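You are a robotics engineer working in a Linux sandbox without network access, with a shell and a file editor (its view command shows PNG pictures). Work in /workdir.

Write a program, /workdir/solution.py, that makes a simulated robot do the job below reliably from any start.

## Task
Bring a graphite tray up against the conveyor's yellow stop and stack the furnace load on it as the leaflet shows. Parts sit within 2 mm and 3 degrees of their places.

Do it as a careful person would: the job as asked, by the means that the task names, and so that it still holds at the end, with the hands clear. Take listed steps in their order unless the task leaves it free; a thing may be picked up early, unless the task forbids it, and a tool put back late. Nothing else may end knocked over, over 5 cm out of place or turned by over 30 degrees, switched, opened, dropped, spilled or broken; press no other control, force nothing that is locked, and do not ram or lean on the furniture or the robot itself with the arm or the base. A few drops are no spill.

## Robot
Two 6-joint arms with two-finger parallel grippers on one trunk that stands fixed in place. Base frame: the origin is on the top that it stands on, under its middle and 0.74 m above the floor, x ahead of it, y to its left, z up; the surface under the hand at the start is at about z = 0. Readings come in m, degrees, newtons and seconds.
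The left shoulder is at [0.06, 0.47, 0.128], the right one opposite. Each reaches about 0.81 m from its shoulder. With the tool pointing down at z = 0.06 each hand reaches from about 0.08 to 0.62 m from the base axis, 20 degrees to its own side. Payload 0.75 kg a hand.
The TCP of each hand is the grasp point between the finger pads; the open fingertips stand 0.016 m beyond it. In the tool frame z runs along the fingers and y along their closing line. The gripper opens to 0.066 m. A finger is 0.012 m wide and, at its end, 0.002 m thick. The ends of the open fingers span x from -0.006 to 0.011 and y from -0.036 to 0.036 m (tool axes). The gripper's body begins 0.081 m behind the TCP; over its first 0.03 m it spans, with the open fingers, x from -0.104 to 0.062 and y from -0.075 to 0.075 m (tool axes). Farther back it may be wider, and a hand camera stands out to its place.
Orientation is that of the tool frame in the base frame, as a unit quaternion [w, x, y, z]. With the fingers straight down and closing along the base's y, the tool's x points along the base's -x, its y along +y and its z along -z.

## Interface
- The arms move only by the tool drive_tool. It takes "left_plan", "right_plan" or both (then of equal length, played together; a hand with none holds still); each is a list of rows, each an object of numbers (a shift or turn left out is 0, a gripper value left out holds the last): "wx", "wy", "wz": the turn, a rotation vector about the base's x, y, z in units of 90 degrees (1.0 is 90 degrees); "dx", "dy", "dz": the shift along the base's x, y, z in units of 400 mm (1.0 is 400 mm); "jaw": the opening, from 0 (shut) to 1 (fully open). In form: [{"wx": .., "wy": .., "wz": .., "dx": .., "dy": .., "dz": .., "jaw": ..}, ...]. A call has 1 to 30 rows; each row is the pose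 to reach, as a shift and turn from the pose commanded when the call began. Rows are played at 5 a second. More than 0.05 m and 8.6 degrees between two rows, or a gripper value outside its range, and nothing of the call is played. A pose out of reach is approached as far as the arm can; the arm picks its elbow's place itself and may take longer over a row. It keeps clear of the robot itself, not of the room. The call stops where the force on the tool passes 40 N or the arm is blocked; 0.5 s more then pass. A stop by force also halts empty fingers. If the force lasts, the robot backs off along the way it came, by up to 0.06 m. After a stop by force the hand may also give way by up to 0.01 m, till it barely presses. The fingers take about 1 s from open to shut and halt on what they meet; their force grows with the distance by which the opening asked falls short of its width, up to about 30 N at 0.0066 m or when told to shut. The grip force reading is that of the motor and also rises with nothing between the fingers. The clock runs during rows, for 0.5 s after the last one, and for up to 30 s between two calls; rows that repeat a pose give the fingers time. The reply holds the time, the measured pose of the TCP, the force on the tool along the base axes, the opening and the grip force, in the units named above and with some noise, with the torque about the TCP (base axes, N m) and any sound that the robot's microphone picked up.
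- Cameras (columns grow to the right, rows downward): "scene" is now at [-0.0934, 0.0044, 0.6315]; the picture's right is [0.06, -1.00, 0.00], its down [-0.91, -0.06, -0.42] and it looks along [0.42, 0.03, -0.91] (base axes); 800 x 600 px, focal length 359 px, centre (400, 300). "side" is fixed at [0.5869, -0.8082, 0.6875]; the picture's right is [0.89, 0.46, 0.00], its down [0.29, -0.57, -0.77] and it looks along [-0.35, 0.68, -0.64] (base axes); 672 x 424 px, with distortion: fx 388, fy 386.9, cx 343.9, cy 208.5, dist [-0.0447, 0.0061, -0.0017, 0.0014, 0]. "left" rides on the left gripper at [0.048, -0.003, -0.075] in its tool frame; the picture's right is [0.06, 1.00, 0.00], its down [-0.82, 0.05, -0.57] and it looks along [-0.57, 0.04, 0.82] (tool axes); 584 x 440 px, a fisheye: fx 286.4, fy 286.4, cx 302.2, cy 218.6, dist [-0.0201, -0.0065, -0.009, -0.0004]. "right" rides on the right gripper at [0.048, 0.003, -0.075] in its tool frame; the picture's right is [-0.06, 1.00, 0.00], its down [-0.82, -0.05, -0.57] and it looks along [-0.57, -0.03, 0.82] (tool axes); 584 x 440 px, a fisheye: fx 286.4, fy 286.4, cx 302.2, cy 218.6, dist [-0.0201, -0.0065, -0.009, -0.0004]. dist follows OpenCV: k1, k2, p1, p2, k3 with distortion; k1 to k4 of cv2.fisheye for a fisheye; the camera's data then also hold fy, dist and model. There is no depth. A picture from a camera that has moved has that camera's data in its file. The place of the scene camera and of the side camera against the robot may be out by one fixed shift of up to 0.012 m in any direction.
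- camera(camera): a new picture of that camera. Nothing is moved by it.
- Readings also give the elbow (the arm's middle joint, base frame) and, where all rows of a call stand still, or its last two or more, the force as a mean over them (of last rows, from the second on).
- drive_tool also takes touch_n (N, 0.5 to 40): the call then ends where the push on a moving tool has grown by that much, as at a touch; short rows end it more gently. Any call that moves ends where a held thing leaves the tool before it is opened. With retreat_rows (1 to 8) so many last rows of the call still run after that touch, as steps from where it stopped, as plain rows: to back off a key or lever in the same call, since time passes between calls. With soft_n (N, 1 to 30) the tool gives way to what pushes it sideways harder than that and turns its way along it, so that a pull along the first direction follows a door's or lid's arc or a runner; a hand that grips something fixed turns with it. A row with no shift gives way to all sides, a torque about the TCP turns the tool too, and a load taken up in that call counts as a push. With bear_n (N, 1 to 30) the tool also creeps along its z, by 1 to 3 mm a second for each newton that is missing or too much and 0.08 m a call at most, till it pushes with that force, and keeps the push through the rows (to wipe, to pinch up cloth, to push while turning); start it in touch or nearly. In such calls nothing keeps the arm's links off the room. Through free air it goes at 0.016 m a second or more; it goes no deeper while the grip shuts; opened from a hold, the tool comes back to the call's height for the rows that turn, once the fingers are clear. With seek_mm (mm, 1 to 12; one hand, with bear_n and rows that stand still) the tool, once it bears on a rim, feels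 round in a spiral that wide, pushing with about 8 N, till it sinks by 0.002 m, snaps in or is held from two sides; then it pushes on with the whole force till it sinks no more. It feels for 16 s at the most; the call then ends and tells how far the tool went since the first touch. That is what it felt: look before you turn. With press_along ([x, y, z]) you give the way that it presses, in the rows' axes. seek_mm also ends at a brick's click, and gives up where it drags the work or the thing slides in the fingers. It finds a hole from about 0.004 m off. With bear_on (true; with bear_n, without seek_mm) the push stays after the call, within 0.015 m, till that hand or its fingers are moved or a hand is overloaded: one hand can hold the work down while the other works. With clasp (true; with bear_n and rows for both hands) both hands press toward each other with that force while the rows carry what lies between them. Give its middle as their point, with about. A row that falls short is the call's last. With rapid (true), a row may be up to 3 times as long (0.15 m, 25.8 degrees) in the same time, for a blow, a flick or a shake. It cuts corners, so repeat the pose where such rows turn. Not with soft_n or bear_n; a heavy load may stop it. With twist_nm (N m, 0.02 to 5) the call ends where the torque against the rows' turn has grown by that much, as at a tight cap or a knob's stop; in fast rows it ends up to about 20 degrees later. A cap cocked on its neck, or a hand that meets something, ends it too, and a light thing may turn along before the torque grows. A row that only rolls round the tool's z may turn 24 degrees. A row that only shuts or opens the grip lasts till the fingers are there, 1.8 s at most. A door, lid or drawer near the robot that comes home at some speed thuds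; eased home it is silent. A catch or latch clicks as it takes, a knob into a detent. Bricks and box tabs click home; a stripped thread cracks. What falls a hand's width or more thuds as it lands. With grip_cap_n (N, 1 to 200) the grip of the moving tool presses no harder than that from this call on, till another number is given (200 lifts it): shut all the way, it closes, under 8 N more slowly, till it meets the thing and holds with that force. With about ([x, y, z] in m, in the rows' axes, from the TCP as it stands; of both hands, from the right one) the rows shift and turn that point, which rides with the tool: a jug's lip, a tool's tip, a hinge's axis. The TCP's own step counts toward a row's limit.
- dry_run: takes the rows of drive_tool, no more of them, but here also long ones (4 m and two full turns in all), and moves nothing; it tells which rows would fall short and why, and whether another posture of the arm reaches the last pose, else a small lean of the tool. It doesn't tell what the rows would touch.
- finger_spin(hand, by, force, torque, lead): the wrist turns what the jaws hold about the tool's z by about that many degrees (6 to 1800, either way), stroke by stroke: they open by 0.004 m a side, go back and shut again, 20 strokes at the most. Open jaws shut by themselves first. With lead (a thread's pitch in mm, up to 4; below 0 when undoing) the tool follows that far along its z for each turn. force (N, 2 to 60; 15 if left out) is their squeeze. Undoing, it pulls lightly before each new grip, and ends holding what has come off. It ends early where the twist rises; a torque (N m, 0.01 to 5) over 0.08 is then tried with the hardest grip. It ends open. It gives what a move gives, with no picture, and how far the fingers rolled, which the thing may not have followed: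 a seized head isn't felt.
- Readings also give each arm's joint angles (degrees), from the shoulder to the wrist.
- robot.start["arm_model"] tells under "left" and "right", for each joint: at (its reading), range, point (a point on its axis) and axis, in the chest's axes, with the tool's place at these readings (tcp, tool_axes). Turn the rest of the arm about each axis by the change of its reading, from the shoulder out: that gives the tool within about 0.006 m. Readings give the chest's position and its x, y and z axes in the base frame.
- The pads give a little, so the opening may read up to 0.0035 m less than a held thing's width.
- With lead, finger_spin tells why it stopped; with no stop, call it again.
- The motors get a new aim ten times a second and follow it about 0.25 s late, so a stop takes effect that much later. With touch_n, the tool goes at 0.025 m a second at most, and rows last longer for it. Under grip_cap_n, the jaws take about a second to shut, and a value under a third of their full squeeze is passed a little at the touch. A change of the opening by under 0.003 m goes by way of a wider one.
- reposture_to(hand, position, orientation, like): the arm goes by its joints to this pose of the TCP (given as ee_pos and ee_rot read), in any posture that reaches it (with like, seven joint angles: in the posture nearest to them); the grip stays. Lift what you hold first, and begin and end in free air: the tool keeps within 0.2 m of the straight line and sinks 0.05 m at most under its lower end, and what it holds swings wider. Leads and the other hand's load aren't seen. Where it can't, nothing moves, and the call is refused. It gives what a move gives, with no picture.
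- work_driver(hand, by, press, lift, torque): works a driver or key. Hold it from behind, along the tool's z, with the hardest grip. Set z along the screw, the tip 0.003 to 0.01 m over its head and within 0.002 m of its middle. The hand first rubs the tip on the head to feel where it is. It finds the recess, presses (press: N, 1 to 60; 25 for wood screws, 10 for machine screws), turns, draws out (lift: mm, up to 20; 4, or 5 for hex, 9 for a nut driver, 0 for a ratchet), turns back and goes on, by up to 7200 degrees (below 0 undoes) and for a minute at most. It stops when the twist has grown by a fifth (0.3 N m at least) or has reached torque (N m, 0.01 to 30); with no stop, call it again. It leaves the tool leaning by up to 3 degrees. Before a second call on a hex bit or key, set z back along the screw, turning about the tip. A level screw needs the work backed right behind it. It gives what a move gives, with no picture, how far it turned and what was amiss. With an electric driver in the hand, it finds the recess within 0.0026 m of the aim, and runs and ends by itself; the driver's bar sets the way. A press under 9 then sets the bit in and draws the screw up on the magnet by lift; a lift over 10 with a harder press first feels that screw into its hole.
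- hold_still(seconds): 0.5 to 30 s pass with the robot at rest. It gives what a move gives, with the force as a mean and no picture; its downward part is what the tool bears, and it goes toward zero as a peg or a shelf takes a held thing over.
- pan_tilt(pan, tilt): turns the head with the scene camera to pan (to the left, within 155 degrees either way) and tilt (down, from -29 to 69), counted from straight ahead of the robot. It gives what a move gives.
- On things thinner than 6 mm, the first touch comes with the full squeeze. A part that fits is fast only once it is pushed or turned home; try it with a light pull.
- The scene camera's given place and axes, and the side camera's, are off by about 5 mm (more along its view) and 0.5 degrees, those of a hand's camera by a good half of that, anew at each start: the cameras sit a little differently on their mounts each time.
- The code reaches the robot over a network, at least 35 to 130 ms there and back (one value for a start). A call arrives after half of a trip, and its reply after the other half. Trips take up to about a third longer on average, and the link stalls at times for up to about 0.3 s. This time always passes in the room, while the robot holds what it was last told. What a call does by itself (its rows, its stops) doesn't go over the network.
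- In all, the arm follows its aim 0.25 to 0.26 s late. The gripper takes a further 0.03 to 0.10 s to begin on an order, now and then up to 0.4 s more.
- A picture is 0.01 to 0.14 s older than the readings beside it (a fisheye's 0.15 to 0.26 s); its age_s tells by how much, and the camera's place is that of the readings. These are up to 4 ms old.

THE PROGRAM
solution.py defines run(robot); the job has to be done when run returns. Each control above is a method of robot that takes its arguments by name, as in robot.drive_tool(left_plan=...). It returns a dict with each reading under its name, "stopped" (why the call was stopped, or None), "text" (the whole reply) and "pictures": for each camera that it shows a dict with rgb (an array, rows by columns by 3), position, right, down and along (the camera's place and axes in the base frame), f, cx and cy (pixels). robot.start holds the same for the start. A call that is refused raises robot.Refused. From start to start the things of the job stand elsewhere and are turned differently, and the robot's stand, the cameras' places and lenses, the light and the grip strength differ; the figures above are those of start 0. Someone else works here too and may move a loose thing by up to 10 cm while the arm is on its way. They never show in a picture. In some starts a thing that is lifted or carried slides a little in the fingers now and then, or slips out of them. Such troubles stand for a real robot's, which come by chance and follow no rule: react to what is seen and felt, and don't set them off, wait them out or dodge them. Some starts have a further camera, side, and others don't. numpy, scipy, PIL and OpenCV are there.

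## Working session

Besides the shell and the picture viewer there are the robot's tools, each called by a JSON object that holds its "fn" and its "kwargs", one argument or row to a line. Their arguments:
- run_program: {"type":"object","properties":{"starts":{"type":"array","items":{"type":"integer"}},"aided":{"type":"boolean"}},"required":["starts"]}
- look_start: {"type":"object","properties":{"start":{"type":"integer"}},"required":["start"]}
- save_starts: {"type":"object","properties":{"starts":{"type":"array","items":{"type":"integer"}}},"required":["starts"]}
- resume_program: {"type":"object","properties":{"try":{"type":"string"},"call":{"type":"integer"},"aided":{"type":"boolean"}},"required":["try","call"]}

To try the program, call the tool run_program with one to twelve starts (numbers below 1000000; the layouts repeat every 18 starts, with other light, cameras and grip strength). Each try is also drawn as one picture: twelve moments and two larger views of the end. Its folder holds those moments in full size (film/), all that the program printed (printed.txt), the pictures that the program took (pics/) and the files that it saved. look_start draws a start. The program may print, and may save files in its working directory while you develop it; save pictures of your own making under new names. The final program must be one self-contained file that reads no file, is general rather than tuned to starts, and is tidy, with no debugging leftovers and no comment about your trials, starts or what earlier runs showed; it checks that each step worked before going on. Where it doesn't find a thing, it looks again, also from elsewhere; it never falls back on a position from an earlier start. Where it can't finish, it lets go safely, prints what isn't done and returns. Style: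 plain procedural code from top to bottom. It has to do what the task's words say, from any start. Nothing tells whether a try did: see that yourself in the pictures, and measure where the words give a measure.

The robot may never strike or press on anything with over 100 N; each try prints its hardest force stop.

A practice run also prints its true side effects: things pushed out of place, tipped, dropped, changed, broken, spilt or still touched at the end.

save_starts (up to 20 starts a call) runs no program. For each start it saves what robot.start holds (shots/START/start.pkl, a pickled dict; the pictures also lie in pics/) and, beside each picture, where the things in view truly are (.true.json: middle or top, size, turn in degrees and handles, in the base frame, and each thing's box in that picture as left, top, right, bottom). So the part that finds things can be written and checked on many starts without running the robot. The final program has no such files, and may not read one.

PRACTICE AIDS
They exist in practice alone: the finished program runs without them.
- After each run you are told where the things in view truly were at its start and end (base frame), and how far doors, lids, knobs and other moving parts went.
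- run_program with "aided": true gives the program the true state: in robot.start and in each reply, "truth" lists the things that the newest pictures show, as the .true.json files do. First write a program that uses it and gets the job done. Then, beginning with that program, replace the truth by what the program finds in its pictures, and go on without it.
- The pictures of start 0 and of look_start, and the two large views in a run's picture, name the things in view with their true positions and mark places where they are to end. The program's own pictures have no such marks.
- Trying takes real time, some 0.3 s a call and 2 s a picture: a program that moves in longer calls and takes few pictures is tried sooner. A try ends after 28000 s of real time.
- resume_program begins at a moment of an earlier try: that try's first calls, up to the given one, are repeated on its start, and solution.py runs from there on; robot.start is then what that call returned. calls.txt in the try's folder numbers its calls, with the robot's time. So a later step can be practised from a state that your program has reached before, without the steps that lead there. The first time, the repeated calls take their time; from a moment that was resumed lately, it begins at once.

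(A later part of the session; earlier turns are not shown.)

```bash
cd /workdir; cat src/b_arm.py
```

```text
# ---------------------------------------------------------------- the arms

def read_pose(reading, name):
    w, x, y, z = reading[name + "_ee_rot"]
    return frame(reading[name + "_ee_pos"], Rotation.from_quat([x, y, z, w]).as_rotvec())


def camera_pose(data):
    axes = Rotation.from_matrix(np.array([data["right"], data["down"], data["along"]], float).T)
    return frame(data["position"], axes.as_rotvec())


def new_arm(start, name, index):
    """`offsets`, `base` and `mount` are what calibration finds; `aim` is the pose last commanded."""
    model = start["arm_model"][name]
    shoulder, elbow, wrist, tcp = np.array([model["point"][i] for i in (1, 3, 5)] + [model["tcp"]])
    arm = Record(name=name, index=index, shoulder=shoulder + start["chest position"],
                 links=(0, norm(elbow - shoulder), norm(wrist - elbow), 0, norm(tcp - wrist), 0),
                 offsets=np.zeros(6), base=np.eye(4), fingers_found=False, pictured_at=np.zeros(6), unexplained=np.eye(4),
                 aim=read_pose(start, name), slack=np.zeros(6), bias=np.zeros(6), adrift=True, parked=False,
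                 holds=None, grip=None, grasp=None, stance=None, righting=False, unloaded=None)
    arm.mount = inv(arm.aim) @ camera_pose(start["pictures"][name])
    take_reading(arm, start)
    arm.came_from = arm.joints
    return arm


def chain(arm, joints):
    """The frames of the six joints and of the tool, on the arm as it is drawn."""
    pose, frames = frame(arm.shoulder), []
    for i, axis in enumerate(JOINT_AXES):
        frames.append(pose @ spin(axis, joints[..., i]))
        pose = frames[-1] @ frame((arm.links[i], 0, 0))
    return frames + [pose @ spin(1, 90 * DEG)]


def unchain(arm, pose):
    """The joint angles for a pose of the drawn arm; the elbow comes out straight if it is too far."""
    _, upper, fore, _, hand, _ = arm.links
    x, y, z = np.moveaxis(carry(pose, (0, 0, -hand)) - arm.shoulder, -1, 0)
    bend = np.arccos(np.clip((x * x + y * y + z * z - upper ** 2 - fore ** 2) / (2 * upper * fore), -1, 1))
    swing = np.arctan2(y, x)
    pitch = -np.arctan2(z, np.hypot(x, y)) - np.arctan2(fore * np.sin(bend), upper + fore * np.cos(bend))
    rest = spin(1, -pitch - bend) @ spin(2, -swing) @ pose @ spin(1, -90 * DEG)
    return np.stack([swing, pitch, bend, np.arctan2(rest[..., 1, 0], -rest[..., 2, 0]),
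                     np.arccos(np.clip(rest[..., 0, 0], -1, 1)), np.arctan2(rest[..., 0, 1], rest[..., 0, 2])], -1)


def tool_at(arm, joints=None):
    """Where the tool truly is at these joint readings (by default the present ones)."""
    return arm.base @ chain(arm, (arm.joints if joints is None else joints) + arm.offsets)[-1]


def joints_for(arm, pose):
    return unchain(arm, inv(arm.base) @ pose) - arm.offsets


def elbow_clear(arm, joints):
    """Whether the back of the elbow, which sticks out behind a folded arm, stays off the wall."""
    corners = carry(chain(arm, joints)[1], grid([0.294], (-0.045, 0.045), [0.089]))
    return corners[..., 1].max(-1) < LIMIT_LEFT


def strain(arm, joints):
    """A cost for an awkward posture; infinite for one that the arm cannot take."""
    stretched, folded = np.maximum(0, 45 * DEG - joints[..., 2]), np.maximum(0, joints[..., 2] - 132 * DEG)
    cost = stretched / (8 * DEG) + folded / (4 * DEG) + np.abs(joints[..., 5]) / (70 * DEG)
    return np.where(((joints > JOINT_LOW) & (joints < JOINT_HIGH)).all(-1) & elbow_clear(arm, joints), cost, np.inf)


def pointing(heading, tilt, roll=0.0):
    """The tool pointing down with its camera behind it, tilted toward the heading and rolled."""
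    return spin(2, heading) @ spin(1, np.pi - tilt) @ spin(0, roll)


def heading_to(arm, point):
    return np.arctan2(point[1] - arm.shoulder[1], point[0] - arm.shoulder[0])


def take_reading(arm, reading):
    arm.reading = reading
    arm.joints = unchain(arm, read_pose(reading, arm.name))
    arm.opening = reading[arm.name + "_grip_width"]
    if arm.holds:
        arm.holds.pose = tool_at(arm) @ arm.grip


def drive(w, arm, path, opening=None):
    """Plays rows of joint angles. Each joint is led by its friction's slack in the way that it turns."""
    commands, last = [], arm.joints if len(path) == 1 else path[0]
    for joints in path:
        arm.slack = np.where(np.abs(joints - last) > 1e-5, np.sign(joints - last) * JOINT_SLACK, arm.slack)
        commands.append(joints + arm.slack + arm.bias)
        last = joints
    command(w, arm, chain(arm, np.array(commands))[-1], opening)


def command(w, arm, poses, opening=None):
    """Sends poses of the drawn arm, in calls that keep to the limits."""
    steps, last = [], arm.aim
    for pose in poses:
        shift, turn = pose[:3, 3] - last[:3, 3], turn_of(pose @ inv(last))
        count = int(max(norm(shift) / 0.048, norm(turn) / (8.3 * DEG))) + 1
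        steps += [frame(last[:3, 3] + share * shift, share * turn) @ frame(turn=turn_of(last))
                  for share in np.arange(1, count + 1) / count]
        last = pose
    while steps:
        rows, start = [], arm.aim
        while steps and len(rows) < 30 and norm(turn_of(arm.aim @ inv(start))) < 160 * DEG:
            arm.aim = steps.pop(0)
            values = np.r_[(arm.aim[:3, 3] - start[:3, 3]) / 0.4, turn_of(arm.aim @ inv(start)) / (90 * DEG)]
            rows.append(dict(zip(("dx", "dy", "dz", "wx", "wy", "wz"), values.tolist())))
            if opening is not None:
                rows[-1]["jaw"] = float(min(1, opening / FULL_OPENING))
        take_reading(arm, w.robot.drive_tool(**{arm.name + "_plan": rows}))
        arm.parked = False
        trouble = arm.reading["stopped"] or ("out of reach" if "out of reach" in arm.reading["text"] else None)
        if trouble:
            arm.aim, arm.adrift = read_pose(arm.reading, arm.name), True
            raise Setback(f"the {arm.name} arm was stopped ({trouble})")
        if has_slipped(arm):
            raise Setback(f"the {arm.holds.kind} has slipped out of the {arm.name} hand")


def has_slipped(arm):
    return arm.holds is not None and arm.opening < 8 * MM


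def set_jaws(w, arm, opening):
    command(w, arm, [arm.aim], opening)


def relax(w, arm):
    """Takes the push off whatever the hand bears on, without moving it."""
    arm.slack = np.zeros(6)
    command(w, arm, chain(arm, (arm.joints + arm.bias)[None])[-1])


def take_up_aim(w, arm):
    """Commands an absolute pose in free air, so that later shifts start from a known one."""
    arm.aim = read_pose(arm.reading, arm.name)
    x, y, z, real = Rotation.from_matrix(arm.aim[:3, :3]).as_quat().tolist()
    try:
        take_reading(arm, w.robot.reposture_to(hand=arm.name, position=arm.aim[:3, 3].tolist(), orientation=[real, x, y, z],
                                               like=[float(a) for a in arm.reading[arm.name + "_joint angles"]]))
    except w.robot.Refused:
        pass
    arm.adrift = False


def eased(count):
    share = np.arange(count + 1) / count
    return (share - np.sin(2 * np.pi * share) / (4 * np.pi))[:, None]


def sweep(arm, start, goal):
    """Rows that turn all joints evenly from start to goal."""
    poses = tool_at(arm, np.linspace(start, goal, 6))
    length = norm(np.diff(poses[:, :3, 3], axis=0), axis=1).sum()
    turn = norm(turn_of(poses[1:] @ inv(poses[:-1])), axis=1).sum()
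    return start + eased(int(max(length / 0.026, turn / (5.3 * DEG))) + 2) * (goal - start)


def straight(arm, start, goal, stride=8 * MM):
    """Rows that take the tool along a straight line between two poses."""
    move = inv(start) @ goal
    share = eased(int(max(norm(move[:3, 3]) / stride, norm(turn_of(move)) / (4 * DEG))) + 2)
    return joints_for(arm, start @ frame(share * move[:3, 3], share * turn_of(move)))


def moving_points(arm, opening):
    held = [carry(arm.grip, thing_points(arm.holds.kind))] if arm.holds else []
    return np.vstack([hand_points(opening)] + held)


def clearance(poses, points, solids):
    return distance(carry(poses, points), solids).min(-1)


def loose_parts_layer():
    """Keeps the hands above the height at which parts may stand unseen."""
    return box(-1, 1, -1, 1, -1, TALLEST_PART)


def lifted_to(arm, joints, height, radius):
    """The joint angles with the tool at least this high and, if given, this far from the shoulder."""
    pose = tool_at(arm, joints)
    out = np.r_[pose[:2, 3] - arm.shoulder[:2], 0]
    shift = (0, 0, max(0, height - pose[2, 3])) + out * ((radius or norm(out)) / norm(out) - 1)
    return np.clip(joints_for(arm, frame(shift) @ pose), JOINT_LOW, JOINT_HIGH)


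def find_way(w, arm, start, goal, opening):
    """The lowest way between two sets of joint angles that keeps clear of everything, or else the
    best there is; and by how much it falls short of the room wanted."""
    points, solids = moving_points(arm, opening), obstacles(w) + [loose_parts_layer()]
    ends = tool_at(arm, np.array([start, goal]))
    room_at_ends = clearance(ends, points, solids)
    least, way = np.inf, None
    for radius, height in product((None, 0.42, 0.32, 0.26), (0, 0.085, 0.11, 0.135, 0.16, 0.2, 0.25)):
        stations = [start, lifted_to(arm, start, height, radius), lifted_to(arm, goal, height, radius), goal]
        path = np.vstack([sweep(arm, a, b)[1:] for a, b in zip(stations, stations[1:]) if np.abs(a - b).max() > 1e-4] + [goal])
        poses = tool_at(arm, np.vstack([path, (path[1:] + path[:-1]) / 2]))
        from_ends = norm(poses[:, None, :3, 3] - ends[:, :3, 3], axis=2)
        wanted = np.minimum(15 * MM, (room_at_ends - 2 * MM + 0.15 * from_ends).min(1))
        lack = (wanted - clearance(poses, points, solids)).max() + (not elbow_clear(arm, path).all())
        if lack < least:
            least, way = lack, path
        if lack <= 0:
            break
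    return way, least


def parking(arm):
    return joints_for(arm, frame((arm.shoulder[0] + 0.28, arm.shoulder[1], 0.22)) @ pointing(0.0, 0.0))


def route(w, arm, goal, opening):
    """Like find_way, but by way of the arm's last or its parking place where that is clearer."""
    best = find_way(w, arm, arm.joints, goal, opening)
    for via in (arm.came_from, parking(arm)):
        if best[1] > 2 * MM:
            (first, a), (second, b) = find_way(w, arm, arm.joints, via, opening), find_way(w, arm, via, goal, opening)
            best = min(best, (np.vstack([first, second]), max(a, b) + MM), key=lambda way: way[1])
    return best


def travel(w, arm, goal, opening=None):
    if arm.adrift and tool_at(arm)[2, 3] > 0.1 and not arm.holds:
        take_up_aim(w, arm)
    way, lack = route(w, arm, goal, max(arm.opening, opening or 0))
    if lack > 10 * MM:
        raise Setback(f"the {arm.name} arm has no clear way")
    arm.came_from = arm.joints
    drive(w, arm, np.vstack([arm.joints, way]), opening)


def park(w, arm):
    """Draws the arm back over its own side of the table."""
    travel(w, arm, parking(arm), None if arm.holds else FULL_OPENING)
    arm.parked = True


def go(w, arm, goal, opening=None):
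    """Travels once the other arm is out of the way."""
    other = w.arms[1 - arm.index]
    if not other.parked:
        park(w, other)
    travel(w, arm, goal, opening)


def lead_in(arm, goal, onward):
    """Joint offsets from which to come in, so that every joint is still turning as it arrives and
    stops where its friction always leaves it, while the tool hardly swerves. If the tool is to move
    on from there, each joint comes in the way that it will go on turning."""
    pose = tool_at(arm, goal)
    rates = (tool_at(arm, goal + 1e-4 * np.eye(6))[:, :3, 3] - pose[:3, 3]) / 1e-4
    natural = goal - joints_for(arm, frame(5 * MM * np.asarray(onward)) @ pose)
    leads = np.array(list(product((-1, 1), [0], *[(-1, 1)] * 4))) * JOINT_LEAD
    leads[:, 1] = np.clip((14 * MM - leads @ rates[:, 2]) / rates[1, 2], -3.5 * DEG, -JOINT_LEAD[1])
    shift = leads @ rates
    swerve = norm(shift[:, :2], axis=1) / np.maximum(shift[:, 2], 1e-4)
    against = (np.sign(leads) != np.sign(natural)) @ np.abs(natural) / (0.5 * DEG)
    return leads[np.argmin(swerve + against)], rates[1]


def learn_bias(arm, goal, share):
    arm.bias = np.clip(arm.bias + share * (goal - arm.joints), -4 * DEG, 4 * DEG)


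def settle(w, arm, goal, tolerance, tries, onward=(0, 0, 0)):
    """Brings the arm to these joint angles from just above, and learns its bias from each miss."""
    lead, fall = lead_in(arm, goal, onward)
    shares = np.array([1, 1, 0.7, 0.45, 0.27, 0.14, 0.06, 0.02, 0, 0])[:, None]
    for done in range(tries):
        drive(w, arm, np.vstack([arm.joints, goal + shares * lead]))
        miss = tool_at(arm)[:3, 3] - tool_at(arm, goal)[:3, 3]
        aside = norm(miss - fall * miss[2] / fall[2])
        learn_bias(arm, goal, 0.8 if aside > 2 * MM or abs(miss[2]) > 5 * MM else 1 / (done + 1.6))
        if aside < tolerance * (1 + done / 5) and abs(miss[2]) < 3.5 * MM:
            return


def shift_tool(w, arm, shift, stride=4 * MM):
    here = tool_at(arm)
    drive(w, arm, straight(arm, here, frame(shift) @ here, stride))


def dipped(arm, joints, depth):
    """The joint angles with the tool lowered by the shoulder alone."""
    return joints + np.eye(6)[1] * depth / norm(tool_at(arm, joints)[:2, 3] - arm.shoulder[:2])


def dip(w, arm, depth):
    """Lowers the hand by the shoulder alone, so that the other joints stay where they are."""
    start = unchain(arm, arm.aim)
    path = start + eased(int(abs(depth) / (3 * MM)) + 2)[1:] * (dipped(arm, start, depth) - start)
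    command(w, arm, chain(arm, np.vstack([path, path[-1]]))[-1])
```

```bash
cd /workdir; sed -n 1,380p src/c_see.py
```

```text
# ---------------------------------------------------------------- pictures

def project(pic, points):
    """The pixels of points in the camera's frame."""
    lens, (x, y, z) = pic.lens, np.moveaxis(points, -1, 0)
    if pic.fisheye:
        off = np.hypot(x, y) + 1e-12
        angle = np.minimum(np.arctan2(off, z), 1.3)
        scale = angle * np.polyval(np.r_[lens["dist"][::-1], 1], angle ** 2) / off
    else:
        scale = 1 / np.maximum(z, 1e-6)
    return np.stack([lens["f"] * x * scale + lens["cx"], lens.get("fy", lens["f"]) * y * scale + lens["cy"]], -1)


def rays(pic, pixels):
    """The directions of pixels in the camera's frame."""
    lens = pic.lens
    flat = (np.asarray(pixels, float) - (lens["cx"], lens["cy"])) / (lens["f"], lens.get("fy", lens["f"]))
    off = norm(flat, axis=-1, keepdims=True) + 1e-12
    angle = off if pic.fisheye else np.arctan(off)
    for _ in range(5 * pic.fisheye):
        angle = off / np.polyval(np.r_[lens["dist"][::-1], 1], np.minimum(angle, 1.3) ** 2)
    return np.concatenate([flat / off * np.sin(angle), np.cos(angle)], -1)


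def look_up(image, pixels, outside):
    column, row = np.moveaxis(np.round(pixels).astype(int), -1, 0)
    inside = (column >= 0) & (column < image.shape[1]) & (row >= 0) & (row < image.shape[0])
    return np.where(inside, image[row * inside, column * inside], outside)


def pixels_of(pic, points):
    return project(pic, carry(inv(pic.pose), points))


def spread_out(pic, flags):
    """Turns a flag for each of pic.rays into one for each pixel."""
    return flags.reshape(len(pic.rgb) // 4, -1).repeat(4, 0).repeat(4, 1)


def covered(pic, pose, solids, grow):
    """The pixels in which these solids show, from a camera at this pose."""
    return spread_out(pic, cast(pose[:3, 3], pic.rays @ pose[:3, :3].T, solids, grow)[1] >= 0)


def blur(image, sigma):
    return cv2.GaussianBlur(image, (0, 0), sigma)


def develop(data, arm=None):
    """A picture with its camera's pose, a softened copy, and a colour class for each pixel."""
    pic = Record(rgb=np.asarray(data["rgb"]), lens=data, fisheye=data.get("model") == "fisheye",
                 arm=arm, pose=camera_pose(data))
    rows, columns = pic.rgb.shape[:2]
    pic.rays = rays(pic, grid(np.arange(rows // 4), np.arange(columns // 4))[:, ::-1] * 4 + 1.5)
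    pic.soft = blur(pic.rgb.astype(np.float32), 0.6)
    red, green, blue = np.moveaxis(blur(pic.soft, 0.8), -1, 0)
    total = red + green + blue + 30
    greenness = (green - np.maximum(red, blue)) / total
    pic.classes = np.select([greenness > 0.04, (np.minimum(red, green) - blue) / total > 0.12,
                             ((blue - red) / total > 0.11) & (greenness < 0.02)], [GREEN, YELLOW, BLUE], GREY).astype(np.uint8)
    pic.inside = np.zeros((rows, columns), bool)
    pic.inside[5:-5, 5:-5] = True
    if arm:
        pic.joints, pic.opening = arm.joints, arm.opening
        pic.pose = tool_at(arm) @ arm.mount
        pic.inside &= np.hypot(*np.meshgrid(np.arange(columns) - data["cx"], np.arange(rows) - data["cy"])) < 279
        pic.classes[covered(pic, arm.mount, finger_solids(arm.opening), 3.5 * MM)] = UNSEEN
    pic.classes[~pic.inside] = UNSEEN
    return pic


def search(score, spread, rounds=8):
    """The best-scoring vector, sought by repeated sampling from a shrinking cloud."""
    best = np.zeros(len(spread))
    for _ in range(rounds):
        trials = RANDOM.multivariate_normal(best, spread, 200)
        elite = trials[np.argsort(-score(trials))[:20]]
        best, spread = elite.mean(0), 0.7 * np.cov(elite.T) + 0.3 * spread
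    return best


def edge_peaks(pic, pixels, normals, dark, reach):
    """The four strongest edges (or dark lines) across each pixel: their offsets and strengths."""
    offsets = np.arange(-reach - 2, reach + 2.1, 0.5)
    profile = 0
    for along in (-1.2, 0, 1.2):
        spots = (pixels + along * normals[:, ::-1] * (1, -1))[:, None] + offsets[:, None] * normals[:, None]
        columns, rows = spots[..., 0].astype(np.float32), spots[..., 1].astype(np.float32)
        profile = profile + cv2.remap(pic.soft, columns, rows, cv2.INTER_CUBIC, borderMode=cv2.BORDER_REPLICATE) / 3
    light = profile.mean(2)
    jump = np.sqrt(((profile[:, 5:-3] - profile[:, 3:-5]) ** 2).mean(2))
    dent = 0.7 * np.minimum(light[:, 8:], light[:, :-8]) + 0.3 * np.maximum(light[:, 8:], light[:, :-8]) - light[:, 4:-4]
    response = np.where(dark[:, None], dent, jump)
    before, here, after = response[:, :-2], response[:, 1:-1], response[:, 2:]
    where = offsets[5:-5] + 0.25 * (before - after) / np.minimum(before - 2 * here + after, -1e-6)
    height = np.where((here > before) & (here >= after) & (here > 0), here, 0)
    best = np.argsort(-height, 1)[:, :4]
    height = np.take_along_axis(height, best, 1)
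    return np.take_along_axis(where, best, 1), height ** 2 / (height ** 2 + 9) * np.sqrt(height / (height[:, :1] + 1e-6))


def track(pic, bodies, poses_at, state, spread, scales):
    """Fits edge models to the picture. `poses_at(state)` puts each body in the camera's frame, the
    state is held to zero by `spread`, and edges are matched ever more narrowly by `scales` (pixels).
    Gives the state, the picture's information on it, and each body's matched and shown edge length."""
    def pixels_at(state, points):
        return project(pic, np.vstack([carry(pose, p) for pose, p in zip(poses_at(state), points)]))

    def across(state):
        return ((pixels_at(state, points) - pixels) * normals).sum(1)

    edges, points = np.vstack(bodies), [middles(body) for body in bodies]
    if not len(edges):
        return state, np.zeros_like(spread), np.zeros(len(bodies)), np.zeros(len(bodies))
    pixels = pixels_at(state, points)
    pieces = pixels_at(state, [body[:, 3:6] for body in bodies]) - pixels_at(state, [body[:, :3] for body in bodies])
    length = norm(pieces, axis=1) + 1e-9
    normals = pieces[:, ::-1] * (1, -1) / length[:, None]
    shown = edges[:, 7] * np.minimum(1, length / 3) * look_up(pic.inside, pixels, False)
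    offsets, strengths = edge_peaks(pic, pixels, normals, edges[:, 6] > 0, max(3, round(2.2 * scales[0])))
    slope = np.stack([across(state + nudge) / 1e-6 for nudge in 1e-6 * np.eye(len(state))], 1)
    prior = inv(spread)
    for scale in np.repeat(scales, 3):
        misses = offsets - across(state)[:, None]
        votes = strengths * np.exp(-0.5 * (misses / scale) ** 2)
        total = votes.sum(1)
        weight = shown * total / (total + 0.15) / max(0.6 * scale, 0.6) ** 2
        information = slope.T @ (slope * weight[:, None])
        pull = slope.T @ (weight * (votes * misses).sum(1) / (total + 1e-9))
        state = state + np.linalg.solve(information + prior, pull - prior @ state)
    matched = shown * (strengths * np.exp(-0.5 * (offsets - across(state)[:, None]) ** 2)).max(1)
    owner = np.repeat(np.arange(len(bodies)), [len(body) for body in bodies])
    return state, information, np.bincount(owner, matched, len(bodies)), np.bincount(owner, shown, len(bodies))


def in_sight(pic, camera, pose, edges, solids, farthest=0.42):
    """Those edges of a body that the camera can see past the fingers and the solids."""
    points = carry(pose, middles(edges))
    local = carry(inv(camera), points)
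    keep = (edges[:, 7] > 0) & (norm(local, axis=1) < farthest) & (look_up(pic.classes, project(pic, local), UNSEEN) != UNSEEN)
    keep[keep] = ~hidden(camera[:3, 3], points[keep], solids, -0.3 * MM)
    return edges[keep]


def tray_in_sight(w, pic, camera, tray, pose, solids):
    """The edges of a tray at this pose that the camera sees past the solids and out of the stop's
    shadow. Parts on it stand for their pockets, but count for less, as they have play in them."""
    eye, parts = carry(inv(pose), camera[:3, 3]), load_of(w, tray)
    edges, screens = tray_edges(eye, pose[2, 3] > RAIL_TOP + 8 * MM), tray_solids()
    if along_belt(w, pose) < TRAY_Y + 3 * MM and pose[2, 3] < STOP_TOP:
        edges = edges[middles(edges)[:, 1] > MM - TRAY_Y]
    for part in parts:
        edges = edges[norm(middles(edges)[:, :2] - part.place.seat[:2, 3], axis=1) > POCKET_RADIUS + MM]
        screens += placed(part.place.seat, part_solids(part.kind))
    bodies = [edges[~hidden(eye, middles(edges), screens, -0.3 * MM)]]
    for part in parts:
        at = part.place.seat[:3, 3]
        edges = part_edges(part.kind, eye - at) + np.r_[at, at, 0, 0]
        bodies.append(weighted(edges[(edges[:, 2] > 0) & ~hidden(eye, middles(edges), screens, -1.4 * MM)], 0.25))
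    return in_sight(pic, camera, pose, np.vstack(bodies), solids, 0.33)


# ---------------------------------------------------------------- calibration against the conveyor
# One covariance, w.doubt, covers both arms (joint offsets, camera mount and base: 18 numbers each),
# both trays (6 each) and the conveyor's place on the table (3).

def arm_doubt():
    return np.r_[DEG * np.array([1.5, 0.5, 0.5, 4, 2.5, 4]), MM * np.array([2.5, 2.5, 4]), [0.4 * DEG] * 3,
                 MM * np.array([4, 4, 3]), DEG * np.array([0.3, 0.3, 0.3])]


def renew_doubt(w, first, sigmas):
    rows = slice(first, first + len(sigmas))
    w.doubt[rows, :] = w.doubt[:, rows] = 0
    w.doubt[rows, rows] = np.diag(np.square(sigmas))


def doubt_tray(w, tray, shift, turn, lift=0.05 * MM, lean=0.02 * DEG):
    renew_doubt(w, 36 + 6 * tray.index, [shift, shift, lift, lean, lean, turn])


def camera_link(w, arm, joints):
    """How the camera, its mount and the two trays move against the conveyor with each calibrated number."""
    link, first = np.zeros((24, 51)), 18 * arm.index
    frames = [arm.base @ f for f in chain(arm, joints + arm.offsets)]
    camera = frames[-1] @ arm.mount
    axes = [(f[:3, axis], f[:3, 3]) for f, axis in zip(frames, JOINT_AXES)] + [(axis, arm.shoulder) for axis in np.eye(3)]
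    axes.append((-w.conveyor[:3, 2], w.conveyor[:3, 3]))
    for column, (axis, point) in zip([first + i for i in (0, 1, 2, 3, 4, 5, 15, 16, 17)] + [50], axes):
        link[:6, column] = np.r_[np.cross(axis, camera[:3, 3] - point) @ camera[:3, :3], axis @ camera[:3, :3]]
    link[:3, first + 12:first + 15] = camera[:3, :3].T
    link[:6, first + 6:first + 12] = link[6:12, first + 6:first + 12] = np.eye(6)
    link[12:, 36:48] = np.eye(12)
    link[:3, 48:50] = -camera[:3, :3].T @ w.conveyor[:3, :2]
    return link


def put_tray(w, tray, pose):
    """Notes a tray's pose, and with it those of the parts on it."""
    tray.pose = pose
    for part in load_of(w, tray):
        part.pose = pose @ part.place.seat


def correct(w, change):
    for arm, part in zip(w.arms, change[:36].reshape(2, 18)):
        arm.offsets = arm.offsets + part[:6]
        arm.mount = arm.mount @ twist(part[6:12])
        arm.base = frame(arm.shoulder) @ twist(part[12:]) @ frame(-arm.shoulder) @ arm.base
    shift = w.conveyor @ planar(change[48:]) @ inv(w.conveyor)
    w.conveyor = shift @ w.conveyor
    for tray in w.trays:
        put_tray(w, tray, shift @ tray.pose @ twist(change[36 + 6 * tray.index:][:6]))


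def align_colours(w, pic, camera, spread):
    """A rough correction of the camera's pose that lays the conveyor's colours over the picture's."""
    across, along = np.linspace(-0.08, 0.08, 14), np.arange(-0.1, BELT_END, 0.012)
    marks = [(grid(across, (-0.021, -0.012, -0.003), [STOP_TOP]), (-2, 3, -2, -2, 0)),
             (grid(across, (STOP_BACK, 0), (0.052, 0.061)), (-2, 3, -2, -2, 0)),
             (grid(across, (-0.035, -0.05, -0.075, -0.11), [0]), (0, -3, -2, 1, 0)),
             (grid(across, (0.008, 0.02, 0.04, 0.07), [BELT_TOP]), (0.5, -3, 1, -2, 0)),
             (grid((-0.103, -0.092, 0.092, 0.103), along[6:], [RAIL_TOP]), (1, -2, -1, -1, 0.4)),
             (grid((-0.085, -0.05, 0.05, 0.085), along[9:], [BELT_TOP]), (0.6, -2, 1, -1, 0.4)),
             (grid((-0.15, -0.125, -0.11, 0.11, 0.125, 0.15), along, [0]), (-0.5, -2, -1, 1, 0.4))]
    points = carry(w.conveyor, np.vstack([points for points, _ in marks]))
    agreement = np.vstack([np.tile(scores, (len(points), 1)) for points, scores in marks])
    eye = camera[:3, 3]
    keep = (norm(points - eye, axis=1) < 0.45) & ~hidden(eye, points, placed(w.conveyor, conveyor_solids()), -MM)
    points, agreement, firmness = points[keep], agreement[keep], inv(spread)

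    def score(trials):
        classes = look_up(pic.classes, project(pic, carry(inv(camera @ twist(trials)), points)), UNSEEN)
        return agreement[np.arange(len(points)), classes].sum(1) - 3 * ((trials @ firmness) * trials).sum(1)

    return search(score, spread, 10)


def fit_scene(w, pic):
    """Fits the conveyor, the trays and the fingers to a hand's picture and refines the calibration.
    A further picture from the same posture starts where the last one ended, and tells about the trays
    alone. Leaves in pic.trays the pose of each tray that was found, as the calibrated arm would reach it."""
    arm, other = pic.arm, w.arms[1 - pic.arm.index]
    repeated = np.abs(pic.joints - arm.pictured_at).max() < 0.2 * DEG
    pic.pose, link = tool_at(arm, pic.joints) @ arm.mount, camera_link(w, arm, pic.joints)
    camera = pic.pose @ arm.unexplained if repeated else pic.pose
    noise = np.repeat([0.35 * MM, 0.1 * DEG, 0.2 * MM, 0.1 * DEG] + [0.1 * MM, 0.04 * DEG] * 2, 3)
    play = link[:, 18 * arm.index:][:, :6] * JOINT_PLAY
    spread = link @ w.doubt @ link.T + play @ play.T + np.diag(noise ** 2)
    fingers = finger_edges(pic.opening)[:None if arm.fingers_found and not arm.holds else 0]
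    trays_at = [along_belt(w, tray.pose) for tray in w.trays]
    lost = np.trace(spread[3:6, 3:6]) > (1.3 * DEG) ** 2
    pic.conveyor, pic.trays, pic.fitted = pic.pose @ inv(camera) @ w.conveyor, {}, False

    def screens(*but):
        held = [holder.holds for holder in w.arms if holder.holds and not any(holder.holds is thing for thing in but)]
        return obstacles(w, *but) + placed(tool_at(other), finger_solids(other.opening)) + sum(map(thing_solids, held), [])

    def poses_at(state):
        back = inv(camera @ twist(state[:6]))
        return ([back @ w.conveyor, inv(arm.mount @ twist(state[6:12]))]
                + [back @ tray.pose @ twist(state[12 + 6 * tray.index:][:6]) for tray in trays])

    sure = np.diag(spread)[np.arange(24) % 6 < 3].max() < (1.5 * MM) ** 2
    for tries in range(6 if lost else 1 + sure):
        trays, state = list(w.trays), np.zeros(24)
        if lost:
            state = spread[:, :6] @ np.linalg.solve(spread[:6, :6], align_colours(w, pic, camera, 1.5 * spread[:6, :6]))
        for scales in ([6, 4, 2.5], [3, 2, 1.3], [1.3, 0.9])[int(sure and not tries):]:
            here = camera @ twist(state[:6])
            poses = [here @ pose for pose in poses_at(state)]
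            edges = conveyor_edges(carry(inv(poses[0]), here[:3, 3]), trays_at)
            bodies = [in_sight(pic, here, poses[0], edges, screens()), fingers]
            bodies += [tray_in_sight(w, pic, here, tray, pose, screens(tray, *load_of(w, tray)))
                       for tray, pose in zip(trays, poses[2:])]
            state, information, matched, shown = track(pic, bodies, poses_at, state, spread, scales)
            if scales[0] == 3:
                trays = [tray for tray, m, s in zip(trays, matched[2:], shown[2:]) if s > 20 and m > 0.35 * s]
        pic.matched, pic.shown = matched, shown
        share = (matched.sum() - matched[1]) / (shown.sum() - shown[1] + 1e-9)
        needed = 0.8 if lost else 0.5 if share > 0.75 else 0.7
        pic.fitted = shown.sum() - shown[1] > 60 and share > 0.55 and matched[0] >= needed * shown[0] - 10
        if pic.fitted:
            break
    else:
        return
    gain = w.doubt @ link.T
    conveyor, _, *seen = poses_at(state)
    learns = np.full(51, not repeated)
    learns[36:48] = True
    correct(w, learns * (gain @ np.linalg.solve(spread, state)))
    w.doubt -= (learns[:, None] | learns) * (gain @ np.linalg.solve(np.eye(24) + information @ spread, information) @ gain.T)
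    w.doubt = (w.doubt + w.doubt.T) / 2
    pic.pose = tool_at(arm, pic.joints) @ arm.mount
    pic.conveyor = pic.pose @ conveyor
    arm.pictured_at, arm.unexplained = pic.joints, inv(pic.pose) @ w.conveyor @ inv(conveyor)
    pic.trays = {tray.index: pic.pose @ pose for tray, pose, m, s in zip(trays, seen, matched[2:], shown[2:])
                 if s > 30 and m > 0.58 * s}


def tray_in(w, pic, tray):
    """The tray's pose for the picture's arm: as the picture shows it, or else as it was last known."""
    return pic.trays.get(tray.index, pic.conveyor @ inv(w.conveyor) @ tray.pose)


def photo(w, arm):
    pic = develop(w.robot.camera(camera=arm.name)["pictures"][arm.name], arm)
    carriers = [other for other in w.arms if other.holds and other.holds.kind == "tray"]
    for other in carriers:
        doubt_tray(w, other.holds, 3 * MM, DEG, 2 * MM, 1.5 * DEG)
    fit_scene(w, pic)
    for other in carriers:
        if other.holds.index in pic.trays:
            other.grip = inv(tool_at(other)) @ pic.trays[other.holds.index]
    for other in w.arms:
        take_reading(other, other.reading)
    return pic


def view_of(w, arm, point, span, turn=0.0, tilt=-15 * DEG):
    """Joint angles from which the hand's camera sees the point, as near as can be to this distance,
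    this turn away from the arm's own heading and this tilt; and the cost of that view."""
    options = grid(DEG * np.arange(-150, 151, 15), DEG * np.arange(-30, 46, 7.5), span + np.array([-0.04, 0, 0.04, 0.09]))
    sight = np.array([TIP_X, 0, TIP_Z]) - arm.mount[:3, 3]
    poses = frame(point) @ pointing(heading_to(arm, point) + options[:, 0], options[:, 1])
    poses = poses @ frame(-arm.mount[:3, 3] - options[:, 2:] * sight / norm(sight))
    joints = joints_for(arm, poses)
    costs = 0.3 * strain(arm, joints) + np.abs(options - (turn, tilt, span)) @ (1 / (45 * DEG), 1 / (15 * DEG), 1 / 0.04)
    solids, points = obstacles(w) + [loose_parts_layer()], hand_points(FULL_OPENING)
    around, screens = hoop(14 * MM, 0, 6) + point, room_solids(w)
    around = around[distance(around, screens) > 0]
    best, found = np.inf, None
    for i in np.argsort(costs):
        if costs[i] >= best:
            break
        cost = costs[i] + 1.5 * hidden((poses[i] @ arm.mount)[:3, 3], around, screens).sum()
        if cost < best and clearance(poses[i], points, solids) > 22 * MM and clearance(poses[i], points, w.fixtures) > 35 * MM:
            best, found = cost, joints[i]
    return best, found


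def look_at(w, arms, point, span, turn=0.0, tilt=-15 * DEG):
    """A picture of the point by whichever of these arms has the better view, or None."""
    views = [view_of(w, arm, point, span, turn, tilt) + (arm,) for arm in arms]
    for _, joints, arm in sorted(views, key=lambda view: view[0] + 1.5 * view[2].parked):
        if joints is not None and route(w, arm, joints, FULL_OPENING)[1] < 4 * MM:
            go(w, arm, joints, FULL_OPENING)
            return photo(w, arm)
    return None


def sight_conveyor(pic):
    """The conveyor's rough pose: a yellow bar of the stop's size with green belt on one side."""
    cell = 4 * MM
    spots = grid(np.arange(-0.1, 0.8, cell), np.arange(-0.7, 0.7, cell), [STOP_TOP - 0.01])
    classes = look_up(pic.classes, pixels_of(pic, spots), UNSEEN)
    count, blobs = cv2.connectedComponents((classes == YELLOW).reshape(round(0.9 / cell), -1).astype(np.uint8))
    across = np.linspace(-0.08, 0.08, 9)
    marks = [(YELLOW, grid(across, (-0.02, -0.012, -0.004), [STOP_TOP])), (YELLOW, grid(across, (STOP_BACK, 0), [0.058])),
             (GREEN, grid(across, (0.02, 0.03, 0.04), [BELT_TOP])),
             (GREY, grid((-0.097, 0.097), np.arange(0, 0.5, 0.02), [RAIL_TOP])),
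             (BLUE, grid((-0.15, 0.15), np.arange(-0.05, 0.45, 0.02), [0]))]

    def agreement(poses):
        return sum((look_up(pic.classes, pixels_of(pic, carry(poses, points)), UNSEEN) == colour).mean(-1)
                   for colour, points in marks)

    best, found, spread = 3.0, None, np.diag([0.012, 0.02, 4 * DEG]) ** 2
    for blob in range(1, count):
        cells = spots[blobs.ravel() == blob, :2]
        if 100 < len(cells) < 2500:
            along = np.linalg.eigh(np.cov(cells.T))[1][:, 1]
            for side in (0, np.pi):
                guess = frame(np.r_[cells.mean(0), 0], (0, 0, np.arctan2(along[1], along[0]) + side)) @ frame((0, 0.02, 0))
                pose = guess @ planar(search(lambda trials: agreement(guess @ planar(trials)), spread))
                if agreement(pose) > best:
                    best, found = agreement(pose), pose
    return found
```

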